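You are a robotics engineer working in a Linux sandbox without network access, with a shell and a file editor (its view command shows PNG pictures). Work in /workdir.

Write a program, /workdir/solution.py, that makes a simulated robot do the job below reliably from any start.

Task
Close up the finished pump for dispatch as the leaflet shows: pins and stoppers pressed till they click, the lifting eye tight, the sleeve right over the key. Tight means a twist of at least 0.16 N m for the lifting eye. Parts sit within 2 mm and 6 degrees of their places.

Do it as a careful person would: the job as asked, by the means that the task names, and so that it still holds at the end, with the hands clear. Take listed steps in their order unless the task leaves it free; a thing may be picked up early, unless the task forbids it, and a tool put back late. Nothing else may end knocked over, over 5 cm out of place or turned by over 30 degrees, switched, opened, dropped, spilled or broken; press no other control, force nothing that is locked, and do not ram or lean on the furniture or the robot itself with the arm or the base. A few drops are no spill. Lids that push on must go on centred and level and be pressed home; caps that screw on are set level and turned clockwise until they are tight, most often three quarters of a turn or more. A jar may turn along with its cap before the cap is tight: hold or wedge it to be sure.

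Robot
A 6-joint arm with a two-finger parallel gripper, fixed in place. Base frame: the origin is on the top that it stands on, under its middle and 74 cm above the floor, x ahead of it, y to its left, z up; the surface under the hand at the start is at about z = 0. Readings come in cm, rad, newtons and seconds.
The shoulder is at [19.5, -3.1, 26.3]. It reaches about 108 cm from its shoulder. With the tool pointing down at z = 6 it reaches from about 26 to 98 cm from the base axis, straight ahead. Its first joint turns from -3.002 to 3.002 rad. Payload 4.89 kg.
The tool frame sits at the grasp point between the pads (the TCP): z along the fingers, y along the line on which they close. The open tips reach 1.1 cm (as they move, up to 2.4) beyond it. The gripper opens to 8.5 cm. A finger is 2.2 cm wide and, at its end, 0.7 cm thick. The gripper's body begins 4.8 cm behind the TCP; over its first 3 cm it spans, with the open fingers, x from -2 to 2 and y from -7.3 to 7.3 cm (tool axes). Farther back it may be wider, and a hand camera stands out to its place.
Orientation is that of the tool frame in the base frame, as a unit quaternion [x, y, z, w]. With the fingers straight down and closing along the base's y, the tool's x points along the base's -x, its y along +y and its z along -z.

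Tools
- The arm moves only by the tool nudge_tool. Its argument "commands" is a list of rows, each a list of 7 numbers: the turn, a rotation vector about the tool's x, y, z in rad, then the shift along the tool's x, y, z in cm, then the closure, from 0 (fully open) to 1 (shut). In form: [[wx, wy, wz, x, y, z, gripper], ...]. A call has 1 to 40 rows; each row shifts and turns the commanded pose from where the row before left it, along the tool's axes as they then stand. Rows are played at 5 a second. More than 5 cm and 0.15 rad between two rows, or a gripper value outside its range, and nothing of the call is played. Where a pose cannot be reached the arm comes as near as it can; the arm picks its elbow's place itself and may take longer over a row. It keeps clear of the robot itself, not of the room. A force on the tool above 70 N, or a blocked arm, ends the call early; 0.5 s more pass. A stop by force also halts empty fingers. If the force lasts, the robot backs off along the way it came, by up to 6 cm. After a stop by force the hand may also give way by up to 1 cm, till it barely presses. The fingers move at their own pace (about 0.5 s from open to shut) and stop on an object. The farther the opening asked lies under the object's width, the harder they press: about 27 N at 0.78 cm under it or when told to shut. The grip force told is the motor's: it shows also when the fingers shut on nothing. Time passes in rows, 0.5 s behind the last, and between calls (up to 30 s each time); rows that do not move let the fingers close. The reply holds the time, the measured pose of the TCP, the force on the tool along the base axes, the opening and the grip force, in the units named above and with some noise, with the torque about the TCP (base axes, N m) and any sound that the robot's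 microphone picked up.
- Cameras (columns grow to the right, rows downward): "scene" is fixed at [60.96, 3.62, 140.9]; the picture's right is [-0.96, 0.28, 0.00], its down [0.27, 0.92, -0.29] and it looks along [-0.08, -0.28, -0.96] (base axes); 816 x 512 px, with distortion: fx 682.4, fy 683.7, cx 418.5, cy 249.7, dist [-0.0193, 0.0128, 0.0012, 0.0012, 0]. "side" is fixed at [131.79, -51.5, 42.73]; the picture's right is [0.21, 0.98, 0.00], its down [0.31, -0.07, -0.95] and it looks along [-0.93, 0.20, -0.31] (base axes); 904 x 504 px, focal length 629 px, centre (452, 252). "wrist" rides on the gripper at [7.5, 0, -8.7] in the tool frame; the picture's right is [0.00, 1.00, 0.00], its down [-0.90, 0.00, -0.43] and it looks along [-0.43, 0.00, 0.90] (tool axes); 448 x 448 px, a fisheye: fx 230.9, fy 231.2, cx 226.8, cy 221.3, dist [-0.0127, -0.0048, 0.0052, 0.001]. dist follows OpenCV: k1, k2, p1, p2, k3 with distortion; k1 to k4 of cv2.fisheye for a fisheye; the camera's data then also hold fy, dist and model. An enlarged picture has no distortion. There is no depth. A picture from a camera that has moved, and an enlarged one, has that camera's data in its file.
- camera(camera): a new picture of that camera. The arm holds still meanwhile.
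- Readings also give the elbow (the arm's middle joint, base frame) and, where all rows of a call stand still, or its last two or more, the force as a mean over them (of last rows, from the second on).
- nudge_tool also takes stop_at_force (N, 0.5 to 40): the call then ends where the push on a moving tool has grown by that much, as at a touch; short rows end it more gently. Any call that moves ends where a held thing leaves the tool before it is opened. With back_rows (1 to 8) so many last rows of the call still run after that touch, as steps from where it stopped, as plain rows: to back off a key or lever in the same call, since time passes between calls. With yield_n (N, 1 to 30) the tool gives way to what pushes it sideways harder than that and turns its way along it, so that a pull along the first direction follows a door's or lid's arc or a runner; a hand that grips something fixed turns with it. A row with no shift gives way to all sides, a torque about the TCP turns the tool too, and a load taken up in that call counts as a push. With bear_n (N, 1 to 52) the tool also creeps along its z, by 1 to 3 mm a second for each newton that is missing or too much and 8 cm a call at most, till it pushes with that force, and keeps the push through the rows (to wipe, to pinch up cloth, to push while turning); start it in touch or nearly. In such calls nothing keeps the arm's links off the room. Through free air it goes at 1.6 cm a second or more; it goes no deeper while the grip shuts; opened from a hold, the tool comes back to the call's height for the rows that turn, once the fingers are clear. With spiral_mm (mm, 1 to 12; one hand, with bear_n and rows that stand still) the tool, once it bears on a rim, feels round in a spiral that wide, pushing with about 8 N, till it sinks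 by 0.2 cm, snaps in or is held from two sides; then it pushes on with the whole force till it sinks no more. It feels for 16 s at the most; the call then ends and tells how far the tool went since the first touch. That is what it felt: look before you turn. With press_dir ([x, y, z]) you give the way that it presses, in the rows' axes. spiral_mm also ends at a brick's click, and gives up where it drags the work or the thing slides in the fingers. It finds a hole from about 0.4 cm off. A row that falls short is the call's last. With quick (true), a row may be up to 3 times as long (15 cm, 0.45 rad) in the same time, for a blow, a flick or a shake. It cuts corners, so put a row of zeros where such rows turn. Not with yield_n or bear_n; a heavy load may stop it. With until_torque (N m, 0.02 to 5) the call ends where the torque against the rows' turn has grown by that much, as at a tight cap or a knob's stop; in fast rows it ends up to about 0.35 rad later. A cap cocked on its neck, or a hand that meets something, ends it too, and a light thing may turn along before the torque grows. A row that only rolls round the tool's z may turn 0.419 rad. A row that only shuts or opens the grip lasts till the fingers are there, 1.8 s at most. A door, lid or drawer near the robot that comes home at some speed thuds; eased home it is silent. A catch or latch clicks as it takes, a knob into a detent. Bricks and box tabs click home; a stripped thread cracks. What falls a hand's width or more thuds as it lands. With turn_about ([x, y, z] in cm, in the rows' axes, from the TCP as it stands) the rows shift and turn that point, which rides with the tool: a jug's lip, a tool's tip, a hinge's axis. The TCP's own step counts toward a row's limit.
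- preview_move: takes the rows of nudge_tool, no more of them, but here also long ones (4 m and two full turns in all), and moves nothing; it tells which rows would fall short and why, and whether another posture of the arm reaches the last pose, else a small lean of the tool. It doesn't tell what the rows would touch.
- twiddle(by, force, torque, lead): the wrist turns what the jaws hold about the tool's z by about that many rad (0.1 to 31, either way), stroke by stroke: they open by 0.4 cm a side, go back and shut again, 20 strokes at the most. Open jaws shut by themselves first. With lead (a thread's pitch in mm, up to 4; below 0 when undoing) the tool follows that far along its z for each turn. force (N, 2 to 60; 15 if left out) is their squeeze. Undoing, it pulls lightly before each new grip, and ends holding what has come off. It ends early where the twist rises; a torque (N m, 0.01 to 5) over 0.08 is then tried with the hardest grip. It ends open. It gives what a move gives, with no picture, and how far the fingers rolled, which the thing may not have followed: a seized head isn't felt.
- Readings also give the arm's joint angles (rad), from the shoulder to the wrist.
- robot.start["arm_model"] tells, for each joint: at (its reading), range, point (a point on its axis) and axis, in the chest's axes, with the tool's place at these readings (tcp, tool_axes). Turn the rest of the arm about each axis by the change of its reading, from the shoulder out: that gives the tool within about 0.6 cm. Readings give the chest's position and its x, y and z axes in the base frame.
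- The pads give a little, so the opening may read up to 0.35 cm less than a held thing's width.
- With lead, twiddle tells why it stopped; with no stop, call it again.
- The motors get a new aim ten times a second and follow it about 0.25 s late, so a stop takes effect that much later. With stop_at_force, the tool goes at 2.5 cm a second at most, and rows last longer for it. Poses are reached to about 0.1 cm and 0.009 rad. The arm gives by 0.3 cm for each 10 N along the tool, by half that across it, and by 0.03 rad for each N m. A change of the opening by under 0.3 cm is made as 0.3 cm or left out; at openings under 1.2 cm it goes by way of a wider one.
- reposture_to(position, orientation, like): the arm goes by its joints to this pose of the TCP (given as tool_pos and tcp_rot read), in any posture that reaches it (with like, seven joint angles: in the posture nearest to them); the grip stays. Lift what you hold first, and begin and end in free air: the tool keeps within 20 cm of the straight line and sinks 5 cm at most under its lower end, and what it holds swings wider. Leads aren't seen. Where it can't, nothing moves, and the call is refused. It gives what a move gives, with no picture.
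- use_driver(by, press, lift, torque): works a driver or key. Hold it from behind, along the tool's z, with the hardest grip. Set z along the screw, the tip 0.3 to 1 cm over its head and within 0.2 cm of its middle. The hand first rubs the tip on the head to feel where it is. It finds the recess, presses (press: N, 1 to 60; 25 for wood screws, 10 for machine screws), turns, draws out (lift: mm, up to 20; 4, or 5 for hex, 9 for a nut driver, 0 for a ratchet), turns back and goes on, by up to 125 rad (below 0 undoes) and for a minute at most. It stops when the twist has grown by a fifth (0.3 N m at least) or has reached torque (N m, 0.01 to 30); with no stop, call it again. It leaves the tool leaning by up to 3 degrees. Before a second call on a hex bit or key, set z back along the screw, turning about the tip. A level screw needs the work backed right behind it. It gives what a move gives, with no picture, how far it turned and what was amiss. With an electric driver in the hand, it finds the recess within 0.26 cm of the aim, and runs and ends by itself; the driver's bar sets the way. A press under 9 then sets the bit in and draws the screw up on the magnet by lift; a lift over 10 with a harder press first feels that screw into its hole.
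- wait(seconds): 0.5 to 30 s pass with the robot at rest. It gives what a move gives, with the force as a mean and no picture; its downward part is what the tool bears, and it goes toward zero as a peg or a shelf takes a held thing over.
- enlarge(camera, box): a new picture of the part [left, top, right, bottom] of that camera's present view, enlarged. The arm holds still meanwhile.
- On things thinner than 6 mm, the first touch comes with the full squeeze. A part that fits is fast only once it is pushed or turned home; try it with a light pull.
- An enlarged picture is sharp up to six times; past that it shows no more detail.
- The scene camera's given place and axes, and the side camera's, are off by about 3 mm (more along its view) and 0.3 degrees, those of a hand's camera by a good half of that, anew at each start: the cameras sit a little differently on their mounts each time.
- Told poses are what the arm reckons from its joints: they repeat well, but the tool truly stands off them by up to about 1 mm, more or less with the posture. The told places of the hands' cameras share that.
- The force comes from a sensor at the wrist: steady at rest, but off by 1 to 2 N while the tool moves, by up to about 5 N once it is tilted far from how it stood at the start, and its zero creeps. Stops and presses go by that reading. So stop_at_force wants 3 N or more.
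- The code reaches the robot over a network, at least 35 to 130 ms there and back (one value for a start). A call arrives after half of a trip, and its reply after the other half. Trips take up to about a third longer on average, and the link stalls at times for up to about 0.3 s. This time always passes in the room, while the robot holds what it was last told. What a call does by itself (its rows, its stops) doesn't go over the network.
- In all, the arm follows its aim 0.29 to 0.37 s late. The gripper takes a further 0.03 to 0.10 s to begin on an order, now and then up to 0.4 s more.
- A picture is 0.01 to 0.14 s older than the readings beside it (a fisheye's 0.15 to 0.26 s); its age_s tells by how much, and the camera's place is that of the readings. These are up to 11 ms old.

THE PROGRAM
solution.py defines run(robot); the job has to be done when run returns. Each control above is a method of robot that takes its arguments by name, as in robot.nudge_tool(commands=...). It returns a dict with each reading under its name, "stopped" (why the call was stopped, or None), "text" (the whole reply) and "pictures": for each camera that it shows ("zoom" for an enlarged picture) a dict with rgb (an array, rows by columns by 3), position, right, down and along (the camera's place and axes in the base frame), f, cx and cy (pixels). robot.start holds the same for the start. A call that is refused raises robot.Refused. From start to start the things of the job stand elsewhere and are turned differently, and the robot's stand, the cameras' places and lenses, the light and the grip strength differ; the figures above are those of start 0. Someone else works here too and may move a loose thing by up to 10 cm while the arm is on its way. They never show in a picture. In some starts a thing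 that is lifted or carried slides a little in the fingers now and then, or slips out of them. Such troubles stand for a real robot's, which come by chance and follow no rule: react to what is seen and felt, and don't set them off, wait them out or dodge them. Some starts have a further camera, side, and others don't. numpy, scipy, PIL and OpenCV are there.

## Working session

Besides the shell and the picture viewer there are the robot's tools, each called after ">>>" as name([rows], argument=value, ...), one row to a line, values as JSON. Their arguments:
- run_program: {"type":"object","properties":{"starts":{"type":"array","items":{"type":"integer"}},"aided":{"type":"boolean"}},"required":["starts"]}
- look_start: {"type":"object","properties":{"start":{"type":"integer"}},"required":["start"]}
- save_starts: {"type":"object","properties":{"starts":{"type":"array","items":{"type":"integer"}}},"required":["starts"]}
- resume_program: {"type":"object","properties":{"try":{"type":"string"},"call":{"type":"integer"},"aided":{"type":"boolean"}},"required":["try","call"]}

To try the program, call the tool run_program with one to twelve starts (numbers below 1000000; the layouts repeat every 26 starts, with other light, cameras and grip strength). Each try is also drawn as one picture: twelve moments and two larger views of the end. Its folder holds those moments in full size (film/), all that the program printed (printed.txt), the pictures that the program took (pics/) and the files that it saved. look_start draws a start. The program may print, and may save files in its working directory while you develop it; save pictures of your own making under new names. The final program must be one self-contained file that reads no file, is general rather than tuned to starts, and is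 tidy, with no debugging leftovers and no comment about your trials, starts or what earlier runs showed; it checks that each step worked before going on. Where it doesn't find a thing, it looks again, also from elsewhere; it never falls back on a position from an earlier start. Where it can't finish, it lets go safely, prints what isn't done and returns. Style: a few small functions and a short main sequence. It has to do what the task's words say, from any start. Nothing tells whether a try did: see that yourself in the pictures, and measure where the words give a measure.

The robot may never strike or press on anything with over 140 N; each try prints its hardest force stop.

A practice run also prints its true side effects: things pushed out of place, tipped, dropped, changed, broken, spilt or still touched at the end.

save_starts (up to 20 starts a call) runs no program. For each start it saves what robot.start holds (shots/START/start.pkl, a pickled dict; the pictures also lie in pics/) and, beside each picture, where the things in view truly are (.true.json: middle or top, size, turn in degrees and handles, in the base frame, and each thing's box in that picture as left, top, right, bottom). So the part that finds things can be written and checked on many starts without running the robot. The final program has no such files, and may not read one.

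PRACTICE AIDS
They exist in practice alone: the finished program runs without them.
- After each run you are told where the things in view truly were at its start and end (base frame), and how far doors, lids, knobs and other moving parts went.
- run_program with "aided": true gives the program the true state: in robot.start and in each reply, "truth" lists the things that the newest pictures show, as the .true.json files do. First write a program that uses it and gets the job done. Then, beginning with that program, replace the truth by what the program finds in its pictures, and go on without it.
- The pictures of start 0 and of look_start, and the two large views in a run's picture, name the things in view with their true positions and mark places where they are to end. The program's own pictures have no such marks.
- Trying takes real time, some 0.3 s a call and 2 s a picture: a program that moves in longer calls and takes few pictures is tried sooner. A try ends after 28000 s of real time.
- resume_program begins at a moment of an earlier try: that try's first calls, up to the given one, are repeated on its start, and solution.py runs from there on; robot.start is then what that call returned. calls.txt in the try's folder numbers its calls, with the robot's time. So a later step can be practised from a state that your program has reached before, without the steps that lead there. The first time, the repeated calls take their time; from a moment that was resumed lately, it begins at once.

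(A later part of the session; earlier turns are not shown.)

View /tmp/m160.png

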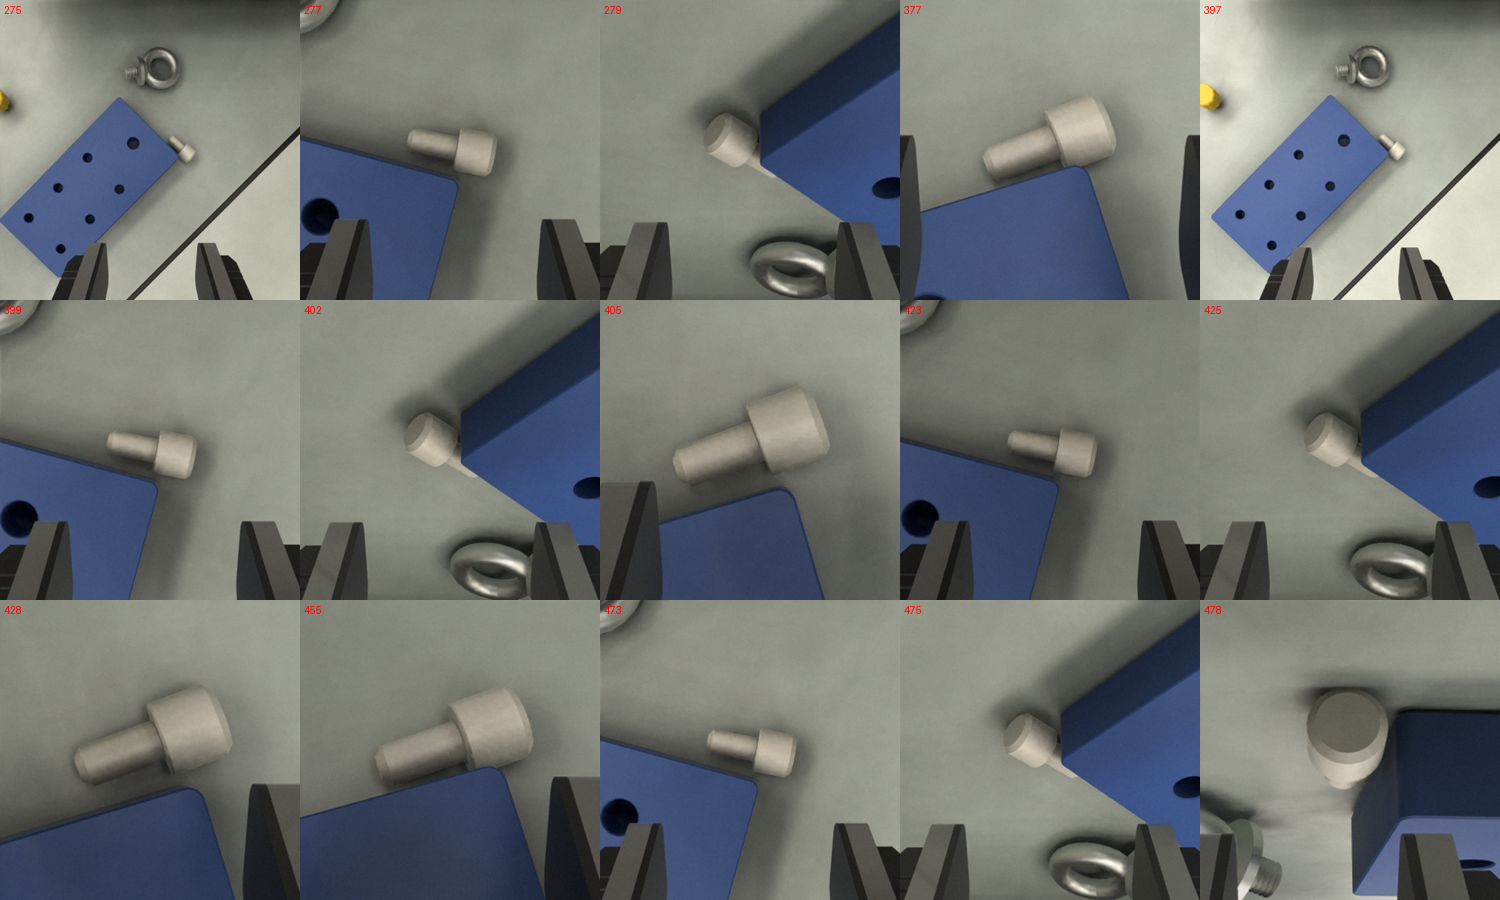

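```bash
cd /workdir && sed -n 550,840p solution.py
```

```text
SHOULDER = np.array([6.0, 0.0, 26.3])
UPPER_ARM, FOREARM, SIDESTEP, WRIST, HAND = 42.5, 39.2, 13.4, 10.0, 24.2
JOINT_RANGE = np.array([[-2.9, -1.6, 0.16, -1.1, 0.35, -3.0], [2.9, 1.9, 2.76, 4.7, 2.79, 3.0]])
BRUSH = 0.35                      # how far a finger may nudge a neighbour aside, if it must
HAND_CAMERA = frame(Y, unit(np.array([-0.43, 0, 0.903])), (7.5, 0, -8.7))
STAND = Thing('stand', Shape(1, plain=[Block(14.5, 17.7, 0, 6, 10.7, pose((0.75, -4.5, 0))),
                                       rod(11.5, 0, 10), rod(3, 10, 120, at=pose((-10, -16.5, 0)))]),
              pose())


def links(angles):
    """For rows of joint angles: tool poses, the arm's left, and its elbow, knuckle and wrist."""
    q = angles.T[:, :, None]
    out = np.cos(q[0]) * X + np.sin(q[0]) * Y
    left = np.cross(Z, out)

    def lean(angle):
        return np.sin(angle) * out + np.cos(angle) * Z

    elbow = SHOULDER + UPPER_ARM * lean(q[1])
    knuckle = elbow + FOREARM * lean(q[1] + q[2])
    pitch = q[1] + q[2] - q[3]
    ahead = lean(pitch + PI / 2)
    wrist = knuckle + SIDESTEP * left + WRIST * ahead
    z = np.cos(q[4]) * left - np.sin(q[4]) * lean(pitch)
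    x = -np.cos(q[5]) * ahead - np.sin(q[5]) * np.cross(z, ahead)
    tool = np.tile(np.eye(4), (len(z), 1, 1))
    tool[:, :3] = np.stack([x, np.cross(z, x), z, wrist + HAND * z], 2)
    return tool, left, elbow, knuckle, wrist


@np.errstate(invalid='ignore')
def joints(tool):
    """Joint angles for tool poses, with the elbow up; the arm is straight where they are too far."""
    tool = np.reshape(tool, (-1, 4, 4))
    x, z = tool[:, :3, 0], tool[:, :3, 2]
    wrist = tool[:, :3, 3] - HAND * z - SHOULDER
    base = np.arctan2(wrist[:, 1], wrist[:, 0]) - np.arcsin(SIDESTEP / norm(wrist[:, :2], axis=1))
    out = np.outer(np.cos(base), X) + np.outer(np.sin(base), Y)
    pitch = np.arctan2(-(z * out).sum(1), -z[:, 2])
    ahead = np.cos(pitch)[:, None] * out - np.outer(np.sin(pitch), Z)
    knuckle = wrist - WRIST * ahead
    far, high = (knuckle * out).sum(1), knuckle[:, 2]
    elbow = np.arccos(np.minimum(1, (far ** 2 + high ** 2 - UPPER_ARM ** 2 - FOREARM ** 2) / (2 * UPPER_ARM * FOREARM)))
    shoulder = np.arctan2(far, high) - np.angle(UPPER_ARM + FOREARM * np.exp(1j * elbow))
    sway = np.arccos((z * np.cross(Z, out)).sum(1))
    roll = np.arctan2(-(x * np.cross(z, ahead)).sum(1), -(x * ahead).sum(1))
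    return np.column_stack([base, shoulder, elbow, shoulder + elbow - pitch, sway, roll])


def tip_reach(opening):
    """How far the fingertips reach beyond the tool point."""
    return 1.1 + 5.71 * (math.sqrt(1 - (opening / 11.42 - 0.1028) ** 2) - 0.7668)


def hand_balls(opening, held=None):
    """Balls (x, y, z, radius) that cover the hand, and what it holds, in the tool's frame."""
    tip, shut, inner = tip_reach(max(opening - 1, 0)), 1 - opening / 8.5, opening / 2
    knuckle = np.array([6.2 - 0.7 * shut ** 2, 2.35 * shut - 8.75])
    finger = [(x * (0.8 if y > 1 else 1.1), inner + y, tip - back, 0) for x in (-1, -0.33, 0.33, 1)
              for y, back in ((0, 0), (0.7, 0), (1.35, 0.4), (0, 1), (0.6, 0.8), (1.35, 1.3), (0, 2), (1.35, 2.3))]
    finger += [(x, *yz, 1.0) for x in (-0.6, 0.6)
               for yz in np.linspace((inner + 2.5, tip - 5.1), knuckle, 4)]
    finger += [(x, *yz, 0.9) for x in (-1.2, 1.2)
               for yz in np.linspace((inner + 0.8, tip - 4.4), (1.5, -7.7), 3)]
    finger += [(0, 2, -6.8, 2.2), (-4.2, 0.5, -8.6, 1.9), (-4.2, 0.5, -11, 1.9)]
    body = [(8.2, 0, -9.5, 2.4), (5.5, 0, -11, 2), *((0, 0, -back, 4.4) for back in range(11, 29, 3))]
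    load = [(*point, 0.2) for point in apply(held.pose, held.shape.skin)] if held else []
    return np.array([*finger, *(np.array(finger) * (1, -1, 1, 1)), *body, *load])


def fingers(tool, opening):
    """The two fingers and the palm as a thing that hides what is behind it."""
    tip = tip_reach(opening)
    blocks = [Block(half_x, thick, 0, -12, tip - back, pose(side * (opening / 2 + thick) * Y))
              for half_x, thick, back in ((1.2, 0.7, -0.05), (2, 1.6, 3.5)) for side in (-1, 1)]
    return Thing('fingers', Shape(1, plain=[*blocks, Block(2, 7.3, 0, -20, -4.8)]), tool)


def rod_distances(points, start, end):
    """From points (pose, ball, 3) to one line for each pose."""
    way, offsets = (end - start)[:, None], points - np.reshape(start, (-1, 1, 3))
    share = ((offsets * way).sum(2) / (way ** 2).sum(2)).clip(0, 1)
    return norm(offsets - share[..., None] * way, axis=2)


def gaps(angles, hand, things):
    """For each row of joint angles, each ball's gap to the things, to the bench and to the arm."""
    tool, left, elbow, knuckle, wrist = links(angles)
    bend, side = knuckle + SIDESTEP * left, 13.8 * left
    outer = np.concatenate([np.linspace(knuckle - left, bend + left, 5, axis=1),
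                            np.linspace(bend, wrist, 3, axis=1)[:, 1:]], 1)
    inner = np.concatenate([np.linspace(elbow, knuckle, 9, axis=1)[:, :-1],
                            np.linspace(elbow, SHOULDER + 0 * side, 7, axis=1)[:, :-2] + side[:, None]], 1)
    balls = np.concatenate([apply(tool, hand[:, :3]), outer, inner], 1)
    radii = np.r_[hand[:, 3], [5] * 7, [6] * 13]
    bulky = np.flatnonzero(radii[:-13] > 0.5)
    to_arm = [rod_distances(balls[:, bulky], start, end) - radius for start, end, radius in (
        (SHOULDER - 16 * Z, SHOULDER + 0 * side, 10.5), (SHOULDER, SHOULDER + 1.09 * side, 10.5),
        (SHOULDER + side, elbow + side, 7.5))]
    to_forearm = rod_distances(balls[:, bulky], elbow, knuckle) - 6 + 99 * (bulky >= len(hand))
    housings = 1.8 * (np.arange(len(radii)) >= len(hand))
    return (distances(things, balls, 10) - radii - housings, balls[..., 2] - radii,
            np.min([*to_arm, to_forearm], 0) - radii[bulky])


def crowding(tools, hand, things):
    """For each tool pose, how awkward it is for the arm; infinite where it can't be taken."""
    angles = joints(tools)
    spare = np.minimum(angles - JOINT_RANGE[0], JOINT_RANGE[1] - angles)
    fit = np.flatnonzero((spare > 0).all(1))
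    cost = np.full(len(angles), np.inf)
    if len(fit):
        to_things, to_bench, to_arm = gaps(angles[fit], hand, things)
        bulk = np.r_[hand[:, 3].clip(0, 1), np.ones(to_things.shape[1] - len(hand))]
        nearest = np.minimum(to_things, to_bench)
        clear = (nearest > -BRUSH * (bulk == 0)).all(1) & (to_arm.min(1) > 0)
        cost[fit] = np.where(clear, 0, np.inf) + (
            np.exp(-to_things.clip(0) / 0.35) @ bulk ** 0.5 + np.exp(-to_bench.clip(0) / 0.35) @ bulk
            + 20 * (0.08 - nearest.min(1)).clip(0) + 4 * (1.2 - to_things[:, len(hand):].min(1)).clip(0)
            + 3 * np.exp(-to_arm.min(1).clip(0) / 1.5) + np.exp(-spare[fit] / 0.12).sum(1))
    return cost.reshape(np.shape(tools)[:-2])


# ---------------------------------------------------------------- paths

def raised(tool, up, back=0.0):
    return pose(up * Z) @ tool @ pose(-back * Z)


def sweep(start, end):
    """Joint angles from start to end, about a row of commands apart."""
    tools = links(np.linspace(start, end, 9))[0]
    steps = [max(norm(b[:3, 3] - a[:3, 3]) / 4.4, norm(turn_between(a, b)) / 0.135)
             for a, b in zip(tools, tools[1:])]
    return np.linspace(start, end, math.ceil(8 * max(steps)) + 2)


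def stopovers(start, goal):
    """Joint angles through which a path may lead: above and behind its ends, and high up."""
    ends = joints([start, goal])
    between = links(np.linspace(*ends, 5))[0]
    tools = [raised(tool, up, back) for tool in (start, goal)
             for up, back in ((4, 0), (0, 6), (9, 0), (9, 9), (16, 0), (0, 16), (28, 0))]
    tools += [raised(tool, up) for tool in between[1:4] for up in (7, 14, 24)]
    aloft = [(q[0], shoulder, 1.65 - shoulder, 1.65, PI / 2, q[5])
             for q in np.linspace(*ends, 3) for shoulder in (0.0, 0.3)]
    angles = np.vstack([joints(tools), aloft])
    return np.vstack([ends, angles[((angles > JOINT_RANGE[0]) & (angles < JOINT_RANGE[1])).all(1)]])


def clear_order(nodes, hand, things, needed):
    """The shortest chain of joint angles from the first node to the second that keeps these gaps."""
    lengths = 0.1 + norm((nodes[:, None] - nodes) * (1.3, 1.5, 1, 0.6, 0.6, 0.3), axis=2)
    checked = set()
    while (before := shortest_path(lengths, indices=0, return_predecessors=True)[1])[1] >= 0:
        order = [1]
        while order[0]:
            order.insert(0, before[order[0]])
        unchecked = set(zip(order, order[1:])) - checked
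        if not unchecked:
            return nodes[order]
        for a, b in unchecked:
            angles = np.linspace(nodes[a], nodes[b], 2 * len(sweep(nodes[a], nodes[b])))
            if all(gap.min() > least for gap, least in zip(gaps(angles, hand, things), needed)):
                checked.add((a, b))
            else:
                lengths[a, b] = lengths[b, a] = 0
    return None


def route(start, goal, hand, things):
    """Tool poses that lead from start to goal clear of everything."""
    nodes = stopovers(start, goal)
    if np.isnan(nodes).any() or nodes[1, 2] == 0:
        raise Setback('a place is out of reach')
    spare = np.column_stack([gap.min(1) for gap in gaps(nodes, hand, things)])
    for wanted in ((1.6, 5, 2), (0.6, 1, 0.5)):       # gaps to things, to the bench and to the arm
        needed = np.minimum(wanted, spare[:2].min(0) - 0.15)
        chain = clear_order(nodes[(spare > needed).all(1)], hand, things, needed)
        if chain is not None:
            return [tool for a, b in zip(chain, chain[1:]) for tool in links(sweep(a, b))[0]]
    raise Setback('there is no clear way')


# ---------------------------------------------------------------- working the robot

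GIVE = 0.03                       # how far the arm gives for each newton


class Arm:
    """The robot's controls, with its last readings and the corrections for its cameras."""

    def __init__(self, robot):
        self.robot, self.closure, self.clicked = robot, 0.0, False
        self.held = self.hold = None                  # a part in the tool's frame, and how it is held
        self.grasp = pose()                           # the last grasp that was aimed at
        self.first_opening = 0.0                      # as the fingers shut on the part
        self.mount_error, self.scene_error = pose(), pose()
        self.note(robot.start)
        self.aim = self.pose                          # the commanded pose

    def note(self, reply):
        self.pose = pose(reply['tool_pos'], Rotation.from_quat(reply['tcp_rot']).as_rotvec())
        self.opening, self.squeeze = reply['gripper_width'], reply['gripper_force']
        self.stopped, self.text = reply.get('stopped'), reply.get('text', '')
        self.clicked |= 'snap' in self.text or 'click' in self.text

    def is_holding(self):
        if self.held is None:
            return False
        if not self.hold.soft:
            return abs(self.opening - self.hold.width) < 0.22 + 0.06 * self.hold.width
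        for _ in range(3):                            # a ring's push is faint, and may be missed once
            if 0.35 < self.squeeze < 15:
                return True
            self.send([np.zeros(6)])
        return False

    def send(self, rows, **options):
        commands = [[*map(float, row), self.closure] for row in rows]
        self.note(self.robot.nudge_tool(commands=commands, **options))

    def play(self, tools, step=4.6, **options):
        """Goes through these poses; returns whether it got through them all."""
        rows, here = [], frame(self.aim[:3, 0], self.aim[:3, 2], self.pose[:3, 3])
        for tool in tools:
            turn, shift = turn_between(here, tool), tool[:3, 3] - here[:3, 3]
            count = max(1, math.ceil(max(norm(turn) / 0.145, norm(shift) / step)))
            rows += [[*turn / count, *shift @ (here @ pose(turn=turn * i / count))[:3, :3] / count]
                     for i in range(count)]
            self.aim = here = tool
        for first in range(0, len(rows), 39):
            self.send([*rows[first:first + 39], np.zeros(6)], **options)
            if self.stopped or 'out of reach' in self.text:
                self.aim = self.pose
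                return False
        return True

    def move(self, *tools):
        if not self.play(tools):
            raise Setback(f'the arm was stopped: {self.stopped or "out of reach"}')

    def settle(self, tool):
        """Goes to this pose, and corrects once if it is missed."""
        self.move(tool)
        if norm(tool[:3, 3] - self.pose[:3, 3]) > 0.04:
            self.move(tool)

    def way_to(self, goal, things):
        return route(self.pose, goal, hand_balls(self.opening, self.held), things)

    def travel(self, goal, things):
        self.move(*self.way_to(goal, things))

    def feel(self, goal, force, step=0.1):
        """Goes straight on until the push has grown by force; returns how far it is from the goal."""
        way = unit(goal[:3, 3] - self.pose[:3, 3])
        self.play([goal], step, stop_at_force=force)
        return (goal[:3, 3] - self.pose[:3, 3]) @ way

    def bear(self, way, force, rows, **options):
        """Keeps pushing in this direction for so many rows."""
        self.send(np.zeros((rows, 6)), bear_n=force, press_dir=(way @ self.pose[:3, :3]).tolist(), **options)
        self.aim = self.pose

    def grip(self, opening):
        self.closure = float(np.clip(1 - opening / 8.5, 0, 1))
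        self.send([np.zeros(6)])

    def enlarge(self, camera, middle, half_height):
        size = np.array(self.robot.start['pictures'][camera]['rgb'].shape[1::-1])
        half = size / 2 * np.clip(2 * half_height / size[1], 1 / 6, 1)
        middle = np.clip(middle, half, size - half)
        box = [*map(float, middle - half), *map(float, middle + half)]
        shot = self.robot.enlarge(camera=camera, box=box)['pictures']['zoom']
        return shot, frame(shot['right'], shot['along'], shot['position'])

    def scene_picture(self, place=np.zeros(3), reach=1000):
        """A picture from the scene camera of what lies within reach of place."""
        lens = self.robot.start['pictures']['scene']
        whole = Picture(lens, self.scene_error @ frame(lens['right'], lens['along'], lens['position']))
        shot, told = self.enlarge('scene', whole.project(place), reach * whole.pixels_per_cm(place))
        return Picture(shot, self.scene_error @ told)

    def hand_picture(self, place, reach):
        """A picture from the hand's camera of what lies within reach of place."""
        lens = self.robot.start['pictures']['wrist']
        way = apply(inv(self.pose @ HAND_CAMERA), place[None])[0]
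        middle = (lens['cx'], lens['cy']) + lens['f'] * unit(way[:2]) * math.acos(unit(way)[2])
```

```bash
cd /workdir && for d in runs/03[3-9]_start*; do s=${d##*start}; n=$(grep -c "missed" $d/printed.txt); m=$(grep -c "was stopped" $d/printed.txt); if [ $n -gt 0 -o $m -gt 0 ]; then echo "$d layout $((s%26)) missed $n stopped $m"; fi; done; ls shots | head -50; cat build.sh final.sh n.sh; cat x/log.py; ls x
```

```text
runs/034_start100 layout 22 missed 3 stopped 0
runs/034_start101 layout 23 missed 0 stopped 2
runs/034_start92 layout 14 missed 2 stopped 0
runs/034_start94 layout 16 missed 1 stopped 1
runs/034_start95 layout 17 missed 2 stopped 0
runs/034_start98 layout 20 missed 0 stopped 1
runs/035_start102 layout 24 missed 1 stopped 0
runs/035_start105 layout 1 missed 2 stopped 0
runs/035_start108 layout 4 missed 1 stopped 2
runs/035_start109 layout 5 missed 1 stopped 0
runs/035_start110 layout 6 missed 0 stopped 1
runs/035_start113 layout 9 missed 0 stopped 2
runs/036_start131 layout 1 missed 2 stopped 2
runs/036_start133 layout 3 missed 1 stopped 1
runs/036_start134 layout 4 missed 2 stopped 0
runs/036_start135 layout 5 missed 1 stopped 0
runs/036_start136 layout 6 missed 1 stopped 0
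runs/036_start137 layout 7 missed 0 stopped 1
runs/037_start115 layout 11 missed 2 stopped 2
runs/037_start116 layout 12 missed 0 stopped 1
runs/037_start120 layout 16 missed 1 stopped 1
runs/037_start121 layout 17 missed 2 stopped 0
runs/037_start122 layout 18 missed 1 stopped 0
runs/037_start123 layout 19 missed 1 stopped 2
runs/037_start125 layout 21 missed 0 stopped 1
runs/038_start121 layout 17 missed 1 stopped 0
runs/039_start152 layout 22 missed 1 stopped 0
runs/039_start153 layout 23 missed 1 stopped 0
runs/039_start157 layout 1 missed 4 stopped 0
runs/039_start160 layout 4 missed 4 stopped 2
0
1
10
11
12
13
14
15
16
17
18
19
2
20
21
22
23
24
25
3
4
5
6
7
8
9
#!/bin/bash
# build.sh [extra files]: concatenates the modules (and development extras) into solution.py
cd /workdir; cat src/[a-w]_*.py "$@" > solution.py; python -m py_compile solution.py && wc -l solution.py
#!/bin/bash
# final.sh [target]: the program without its development lines
cd /workdir; cat src/[a-w]_*.py | grep -v '#DEV$' > ${1:-solution.py}; python -m py_compile ${1:-solution.py} && wc -l ${1:-solution.py}
#!/bin/bash
awk -v a=$3 -v b=$4 '{n=substr($1,2,length($1)-2)+0; if (n>=a && n<=b) print}' runs/$(printf %03d $1)_start$2/notes.txt | grep -v "confirm\|\] rank\|leads\|\] free" | uniq | awk '!(($2=="examine"||$2=="locate") && $1==p && $2==q){print} {p=$1;q=$2}' | cut -c1-${5:-210}


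import pickle, time, traceback, base64
class Logged:
    def __init__(s, robot):
        s._r, s.start, s.Refused = robot, dict(robot.start), robot.Refused
        s.log = [('start', {}, s.pack(robot.start))] * (1 + (RESUME['call'] if 'RESUME' in globals() else 0))
    def pack(s, reply):
        out = {k: v for k, v in reply.items() if k != 'pictures'}; out['pictures'] = {}
        for k, p in (reply.get('pictures') or {}).items():
            out['pictures'][k] = {**{a: b for a, b in p.items() if a != 'rgb'}}
        return out
    def __getattr__(s, name):
        def call(**kw):
            if 'RESUME' in globals() and len(s.log) > RESUME['call'] + RESUME.get('budget', 400): raise KeyboardInterrupt
            reply = getattr(s._r, name)(**kw); s.log.append((name, kw, s.pack(reply))); return reply
        return call
NOTES, LINES = [], []
def note(*a, **k):
    NOTES.append((len(ROBOT.log) - 1, a, plain(k)))
    LINES.append(' '.join([f'[{len(ROBOT.log) - 1}]', *[str(np.round(x, 2) if isinstance(x, (float, np.ndarray)) else x) for x in a]]))
_print = print
def print(*a): _print(f'[{len(ROBOT.log) - 1}]', *a); note('PRINT', *map(str, a))
def plain(x):
    if isinstance(x, Thing):
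        b = x.shape.blocks[0]
        return ('thing', x.name, x.pose.copy(), (b.half_x, b.half_y, b.at.copy()))
    if isinstance(x, (list, tuple)): return [plain(y) for y in x]
    if isinstance(x, dict): return {k: plain(v) for k, v in x.items()}
    return x.copy() if isinstance(x, np.ndarray) else x
def unplain(x):
    if isinstance(x, (list, tuple)) and len(x) >= 3 and isinstance(x[0], str) and x[0] == 'thing':
        shape = Shape(1, plain=[Block(75, 20, 0, -5, 14)]) if x[1] == 'rear' else Shape(1, plain=[Block(x[3][0], x[3][1], 1, 0, 14)]) if x[1] == 'bin' else seal_shape(x[3][0], at=x[3][2] if np.ndim(x[3][2]) else np.diag([1, x[3][2], 1, 1])) if 'seal' in x[1] and len(x) > 3 else SHAPES.get(x[1])
        return Thing(x[1], shape, x[2])
    if isinstance(x, (list, tuple)): return [unplain(y) for y in x]
    if isinstance(x, dict): return {k: unplain(v) for k, v in x.items()}
    return x
_fill, _take_stock, _run, ALL_SEATS = fill, take_stock, run, list(SEATS)
def fill(arm, bench, seat):
    lenses = {k: {**{a: b for a, b in p.items() if a != 'rgb'}, 'shape': p['rgb'].shape} for k, p in ROBOT.start['pictures'].items()}
    note('STATE', ALL_SEATS.index(seat), seat.name, round(time.process_time()), state=dict(arm={k: v for k, v in vars(arm).items() if k not in ('robot', 'hold')}, bench=vars(bench), lenses=lenses))
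    if 'RESUME' in globals() and ALL_SEATS.index(seat) > RESUME['last']: raise KeyboardInterrupt
    return _fill(arm, bench, seat)
_scan, _hunt, SURVEYS = scan, hunt, []
def scan(arm, bench, side):
    n = len(ROBOT.log); _scan(arm, bench, side)
    if len(ROBOT.log) > n: note('SCAN', len(ROBOT.log) - n, 'lacks', bench.lacking(), round(time.process_time()))
def hunt(arm, bench, near):
    n = len(ROBOT.log); _hunt(arm, bench, near); SURVEYS.append(len(ROBOT.log) - n)
    note('SURVEY', SURVEYS[-1], 'lacks', bench.lacking(), round(time.process_time()))
    if sum(SURVEYS) > 500: print('too many surveys'); raise KeyboardInterrupt
def take_stock(arm):
    if 'RESUME' not in globals(): return _take_stock(arm)
    state = unplain(RESUME['state']); vars(arm).update(state['arm']); bench = Bench(**state['bench'])
    if 'experiment' in globals(): experiment(arm, bench); raise KeyboardInterrupt
    return bench
def run(robot):
    global ROBOT
    np.set_printoptions(precision=3, suppress=True, linewidth=200)
    ROBOT = Logged(robot); t0 = time.process_time()
    if 'RESUME' in globals():
        ROBOT.start = dict(tool_pos=[0, 0, 0], tcp_rot=[0, 0, 0, 1], ft_force=[0] * 3, torque=[0] * 3, gripper_width=0, gripper_force=0, pictures={k: {**p, 'rgb': np.zeros(p['shape'])} for k, p in RESUME['state']['lenses'].items()})
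        del SEATS[:RESUME['seat']]
    if 'ONLY' in globals(): SEATS[:] = [ALL_SEATS[i] for i in ONLY]
    try:
        _run(ROBOT)
    except KeyboardInterrupt: pass
    except Exception:
        print(traceback.format_exc()[-900:])
    finally:
        pickle.dump((ROBOT.log, NOTES), open('log.pkl', 'wb')); open('notes.txt', 'w').write('\n'.join(LINES) + '\n'); _print('calls', len(ROBOT.log), 'cpu', round(time.process_time() - t0))
e1.py
e2.py
e3.py
e4.py
e5.py
e6.py
e7.py
log.py
only.py
res.py
```

```bash
cd /workdir && cat dev.py; cat mk.py; cat mk3.py; cat ed.py; sed -n 190,283p solution.py
```

```text
"""offline helpers: loads the program's modules into one namespace"""
import glob,pickle,json,sys,time
_src=''.join(open(f).read() for f in sorted(glob.glob('/workdir/src/[a-w]_*.py')))
open('/tmp/prog.py','w').write(_src)
exec(compile(_src,'/tmp/prog.py','exec'))
from tools import load,truth,sheet
np.set_printoptions(precision=3,suppress=True,linewidth=170)
def campose(s): return frame(s['right'],s['along'],s['position'])
def undist(s):
    s=dict(s)
    if 'dist' in s:
        K=np.array([[s['f'],0,s['cx']-.5],[0,s['fy'],s['cy']-.5],[0,0,1]]); K2=K.copy(); K2[1,1]=s['f']
        s['rgb']=cv2.undistort(s['rgb'],K,np.array(s['dist']),None,K2)
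    return s
def pic(s,mount=np.eye(4)): return Picture(undist(s),campose(s)@mount)
def draw(p,things,screens=(),k=1,box=None):
    im=cv2.resize(p.rgb.astype(np.uint8),None,fx=k,fy=k,interpolation=cv2.INTER_CUBIC)
    for t in things:
        for m in p.project(outline([t],p,[s for s in screens if s is not t]).mean(1)):
            if np.all(np.abs(m)<5000): cv2.circle(im,tuple(int(v) for v in np.round((m*k-0.5)*16)),12,(0,255,0),-1,cv2.LINE_AA,4)
    if box is not None:
        c=(p.project(things[0].centre)*k).astype(int); im=cv2.getRectSubPix(im,(box,box),(float(c[0]),float(c[1])))
    return im
def label(im,t):
    im=np.ascontiguousarray(im); cv2.putText(im,str(t),(4,14),0,0.45,(255,0,255),1); return im
def thing(n,T): return Thing(n,SHAPES[n],T)
def xyyaw(T): return np.r_[T[:3,3],math.degrees(math.atan2(T[1,0],T[0,0]))]
def oldlog(r): return pickle.load(open(glob.glob(f'/workdir/runs/{int(r):03d}_*/log.pkl')[0],'rb'))
def getlog(r,s):
    d=f'/workdir/runs/{int(r):03d}_start{s}'; L,N=pickle.load(open(d+'/log.pkl','rb'))
    files=iter(sorted(glob.glob(d+'/pics/*_zoom.png'),key=lambda f:int(f.split('/')[-1].split('_')[0])))
    for i,e in enumerate(L):
        for k,p in e[2]['pictures'].items(): p['path']=next(files,None) if k=='zoom' else f'{d}/pics/000_{k}.png'
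    return L,N
def shot_of(entry,key='zoom'):
    s=dict(entry[2]['pictures'][key]); s['rgb']=cv2.imdecode(s.pop('png'),1) if 'png' in s else cv2.imread(s['path'])[...,::-1].copy(); return s
def tpose(r): return pose(r['tool_pos'],Rotation.from_quat(r['tcp_rot']).as_rotvec())
def unplain(x):
    if isinstance(x, (list, tuple)) and len(x) >= 3 and isinstance(x[0], str) and x[0] == 'thing':
        shape = Shape(1, plain=[Block(75, 20, 0, -5, 14)]) if x[1] == 'rear' else Shape(1, plain=[Block(x[3][0], x[3][1], 1, 0, 14)]) if x[1] == 'bin' else seal_shape(x[3][0], at=x[3][2] if np.ndim(x[3][2]) else np.diag([1, x[3][2], 1, 1])) if 'seal' in x[1] and len(x) > 3 else SHAPES.get(x[1])
        return Thing(x[1], shape, x[2])
    if isinstance(x, (list, tuple)): return [unplain(y) for y in x]
    if isinstance(x, dict): return {k: unplain(v) for k, v in x.items()}
    return x
def note(*a,**k): pass
"""mk.py RUN START SEAT [LAST] [extra files]: builds a solution.py that resumes at that seat"""
import sys,pickle,base64,os
r,s,seat=map(int,sys.argv[1:4]); last=int(sys.argv[4]) if len(sys.argv)>4 else 99
L,N=pickle.load(open(f'/workdir/runs/{r:03d}_start{s}/log.pkl','rb'))
i,a,k=[n for n in N if n[1][0]=='STATE' and n[1][1]==seat][-1]
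open('x/res.py','w').write(f"\n\nimport pickle, base64\nRESUME = pickle.loads(base64.b64decode({base64.b64encode(pickle.dumps(dict(call=i,seat=seat,last=last,state=k['state'])))!r}))\n")
os.system('./build.sh x/res.py '+' '.join(sys.argv[5:])+' x/log.py'); print(f'resume {r:03d}_start{s} call {i}')
"""mk2.py RUN START SEAT CALL [LAST]: resumes at a 'locate' note of that call, with the part found there"""
import sys,pickle,base64,os
r,s,seat,call=map(int,sys.argv[1:5]); last=int(sys.argv[5]) if len(sys.argv)>5 else seat
L,N=pickle.load(open(f'/workdir/runs/{r:03d}_start{s}/log.pkl','rb'))
i,a,k=[n for n in N if n[1][0]=='STATE' and n[1][1]==seat][-1]; st=k['state']
from dev import tpose
j=max(j for j in range(call+1) if L[j][0]=='nudge_tool')
st['arm'].update(pose=tpose(L[j][2]),aim=tpose(L[j][2]),closure=L[j][1]['commands'][-1][-1],opening=L[j][2]['gripper_width'],held=None)
open('x/res.py','w').write(f"\n\nimport pickle, base64\nRESUME = pickle.loads(base64.b64decode({base64.b64encode(pickle.dumps(dict(call=call,seat=seat,last=last,budget=int(os.environ.get('BUDGET',90)),state=st)))!r}))\n")
os.system('./build.sh x/res.py x/log.py'); print(f'resume {r:03d}_start{s} call {call}')
def sub(f,a,b,n=1):
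    f='/workdir/src/'+f.removesuffix('.py')+'.py' if '/' not in f else f
    s=open(f).read(); assert s.count(a)>=1,(f,a); open(f,'w').write(s.replace(a,b) if n==0 else s.replace(a,b,n))
def between(f,a,b,new):
    f='/workdir/src/'+f.removesuffix('.py')+'.py' if '/' not in f else f
    s=open(f).read(); i=s.index(a); j=s.index(b,i+1) if b else len(s); open(f,'w').write(s[:i]+new+s[j:])
RACK_HOLES = [(x, y) for x in (-5.7, -1.9, 1.9) for y in (-2, 2)]
AXLE = pose(6.2 * Z, PI / 2 * Y)                      # z runs along the shaft
EYE_RING = pose(2.2 * Z, PI / 2 * Y)
BOARD = pose(-9.65 * Y, math.radians(62) * X)         # the leaflet's leaning face


def pump_shape():
    large, small, boss, vents = (pose(x * X) for x in (LARGE_PORT, SMALL_PORT, BOSS, VENTS))
    discs = [(2, -10.92), (3.98, -9.85), (5.78, -9.37), (5.78, -8.35)]
    return Shape(
        0.35,
        drawn=[rod(1.5, -15.82, -10.9, at=AXLE, bevel=0.1)],
        plain=[rod(1.95, -10.9, -9.9, at=AXLE), rod(3.9, -9.9, -9.3, at=AXLE),
               rod(5.75, -9.35, -8.3, at=AXLE), rod(5.3, -8.3, 15.8, at=AXLE),
               Block(2.95, 4.74, 0.8, 7, TOP, large, bore=2.5), rod(1.52, 9, TOP, at=boss),
               Block(2.35, 4.04, 0.8, 7, TOP, small, bore=1.8),
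               Block(1.35, 3.55, 0.8, 9, TOP - 0.1, vents),
               *(Block(1.5, 5.9, 0, 0, 2, pose(x * X)) for x in (-6.5, 11))],
        lines=[apply(large, loop(2.95, 4.74, 0.8, TOP)), apply(small, loop(2.35, 4.04, 0.8, TOP)),
               apply(vents, loop(1.35, 3.55, 0.8, TOP - 0.1)), loop(2.05, 0.55, 0, 7.6) + KEYWAY * X,
               circle(2.5, TOP, LARGE_PORT), circle(1.78, TOP - 0.5, LARGE_PORT),
               circle(1.8, TOP, SMALL_PORT), circle(1.08, TOP - 0.5, SMALL_PORT),
               circle(1.52, TOP, BOSS), circle(0.49, TOP, BOSS),
               *(circle(0.44, TOP, *hole) for hole in PIN_HOLES),
               *(circle(0.68, TOP - 0.1, *hole) for hole in STOPPER_HOLES),
               *(apply(AXLE, circle(*disc)) for disc in discs)])


def leaflet_shape():
    rows = [[(-20, v, 0), (20, v, 0)] for v in (1, 14.2, 27.3)]
    columns = [[(u, 1, 0), (u, 27.3, 0)] for u in range(-20, 21, 8)]
    board = Block(21, 15, 0, -12, 0, BOARD @ pose(15 * Y))
    behind = Block(21, 15, 0, -5, 26, pose(20 * Y))   # its props, and room that the hand has no use for
    return Shape(0.45, plain=[board, behind], lines=[apply(BOARD, np.array(line)) for line in rows + columns])


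def seal_shape(radius, **more):
    return Shape(0.1, [rod(radius, 0.05, 0.42, bore=radius - 0.55, **more)])


def cover_shape(half_x, half_y, spigot, holes):
    return Shape(0.15, [Block(half_x, half_y, 0.8, 0, 0.5, bevel=0.07), rod(1, 0.35, 2.1, bevel=0.15)],
                 [rod(spigot, -0.8, 0)],
                 [circle(spigot - 0.1, -0.8), *(circle(0.43, z, *hole) for hole in holes for z in (0, 0.43))],
                 [(np.outer([-0.7, 0], Z), spigot)])


def plug_shape(head, high, shank, long, cut):
    """A head on a shank, each given by its radius and length, and cut back at its free end."""
    return Shape(0.08, [rod(head, 0, high - cut)],
                 [rod(head - cut, 0, high), rod(shank, cut - long, 0), rod(shank - cut, -long, 0)],
                 [circle(head - cut, high), circle(shank - cut, -long)],
                 [(np.outer([cut - long, 0], Z), shank)])


def eye_shape():
    """Its ring looks the same whichever way the shank points, and so is only dotted."""
    dots = apply(EYE_RING @ spins(18), np.array([(1.45, -0.05, 0), (1.45, 0.05, 0)]))
    return Shape(0.1, [rod(0.46, -1.25, 0), rod(1.2, 0, 0.3)],
                 [rod(1.8, -0.3, 0.3, at=EYE_RING, bore=1.15), rod(0.98, 0.3, 0.5), rod(0.75, 0.3, 0.7)],
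                 [circle(0.75, 0.7)], [(dot, 0.43) for dot in dots])


def sleeve_shape():
    blocks, corners = [], spins(16)[np.arange(1, 18, 2) % 16, :3, 0] / math.cos(PI / 8)
    lines = [circle(2.2, 0), *([2.5 * corner + 0.1 * Z, 2.5 * corner + 6.2 * Z] for corner in corners[:8])]
    for flat, cut in ((2.5, 0.1), (2.4, 0)):          # the body, and its ends within their bevels
        blocks += [Block(flat, flat * math.tan(PI / 8), 0, cut, 6.3 - cut, at) for at in spins(8)[:4]]
        lines += [flat * corners + z * Z for z in (cut, 6.3 - cut)]
    return Shape(0.15, plain=blocks, lines=lines)


MOUTH = Shape(0.15, plain=[rod(2.2, 0, 0.1)], lines=[circle(2.2, 0)])       # the sleeve's open end
SHAPES = {
    'pump': pump_shape(),
    'leaflet': leaflet_shape(),
    'rest': Shape(0.2, [Block(8.5, 3, 0.2, 0, 0.35), Block(0.75, 2.7, 0, 0, 1.35, pose(-5.2 * X)),
                        Block(0.7, 2, 0, 0, 1.35, pose(1.2 * X)),
                        Block(1.4, 0.45, 0, 0, 1.35, pose(6.2 * X))]),
    'rack': Shape(0.2, [Block(7.7, 3.8, 0.2, 0, 2.1)],
                  lines=[circle(0.44, 2.1, *hole) for hole in [*RACK_HOLES, (5.7, 0)]]),
    'large seal': seal_shape(2.4),
    'small seal': seal_shape(1.7),
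    'large cover': cover_shape(2.8, 4.6, 1.7, LARGE_HOLES),
    'small cover': cover_shape(2.2, 3.9, 1.0, SMALL_HOLES),
    'pin': plug_shape(0.7, 1.2, 0.375, 1.6, 0.14),
    'stopper': plug_shape(0.98, 1.4, 0.64, 0.8, 0.1),
    'eye': eye_shape(),
    'key': Shape(0.1, [Block(2, 0.5, 0.2, 0, 0.9, bevel=0.05)]),
    'sleeve': sleeve_shape(),
}


# ---------------------------------------------------------------- fitting outlines to pictures
```

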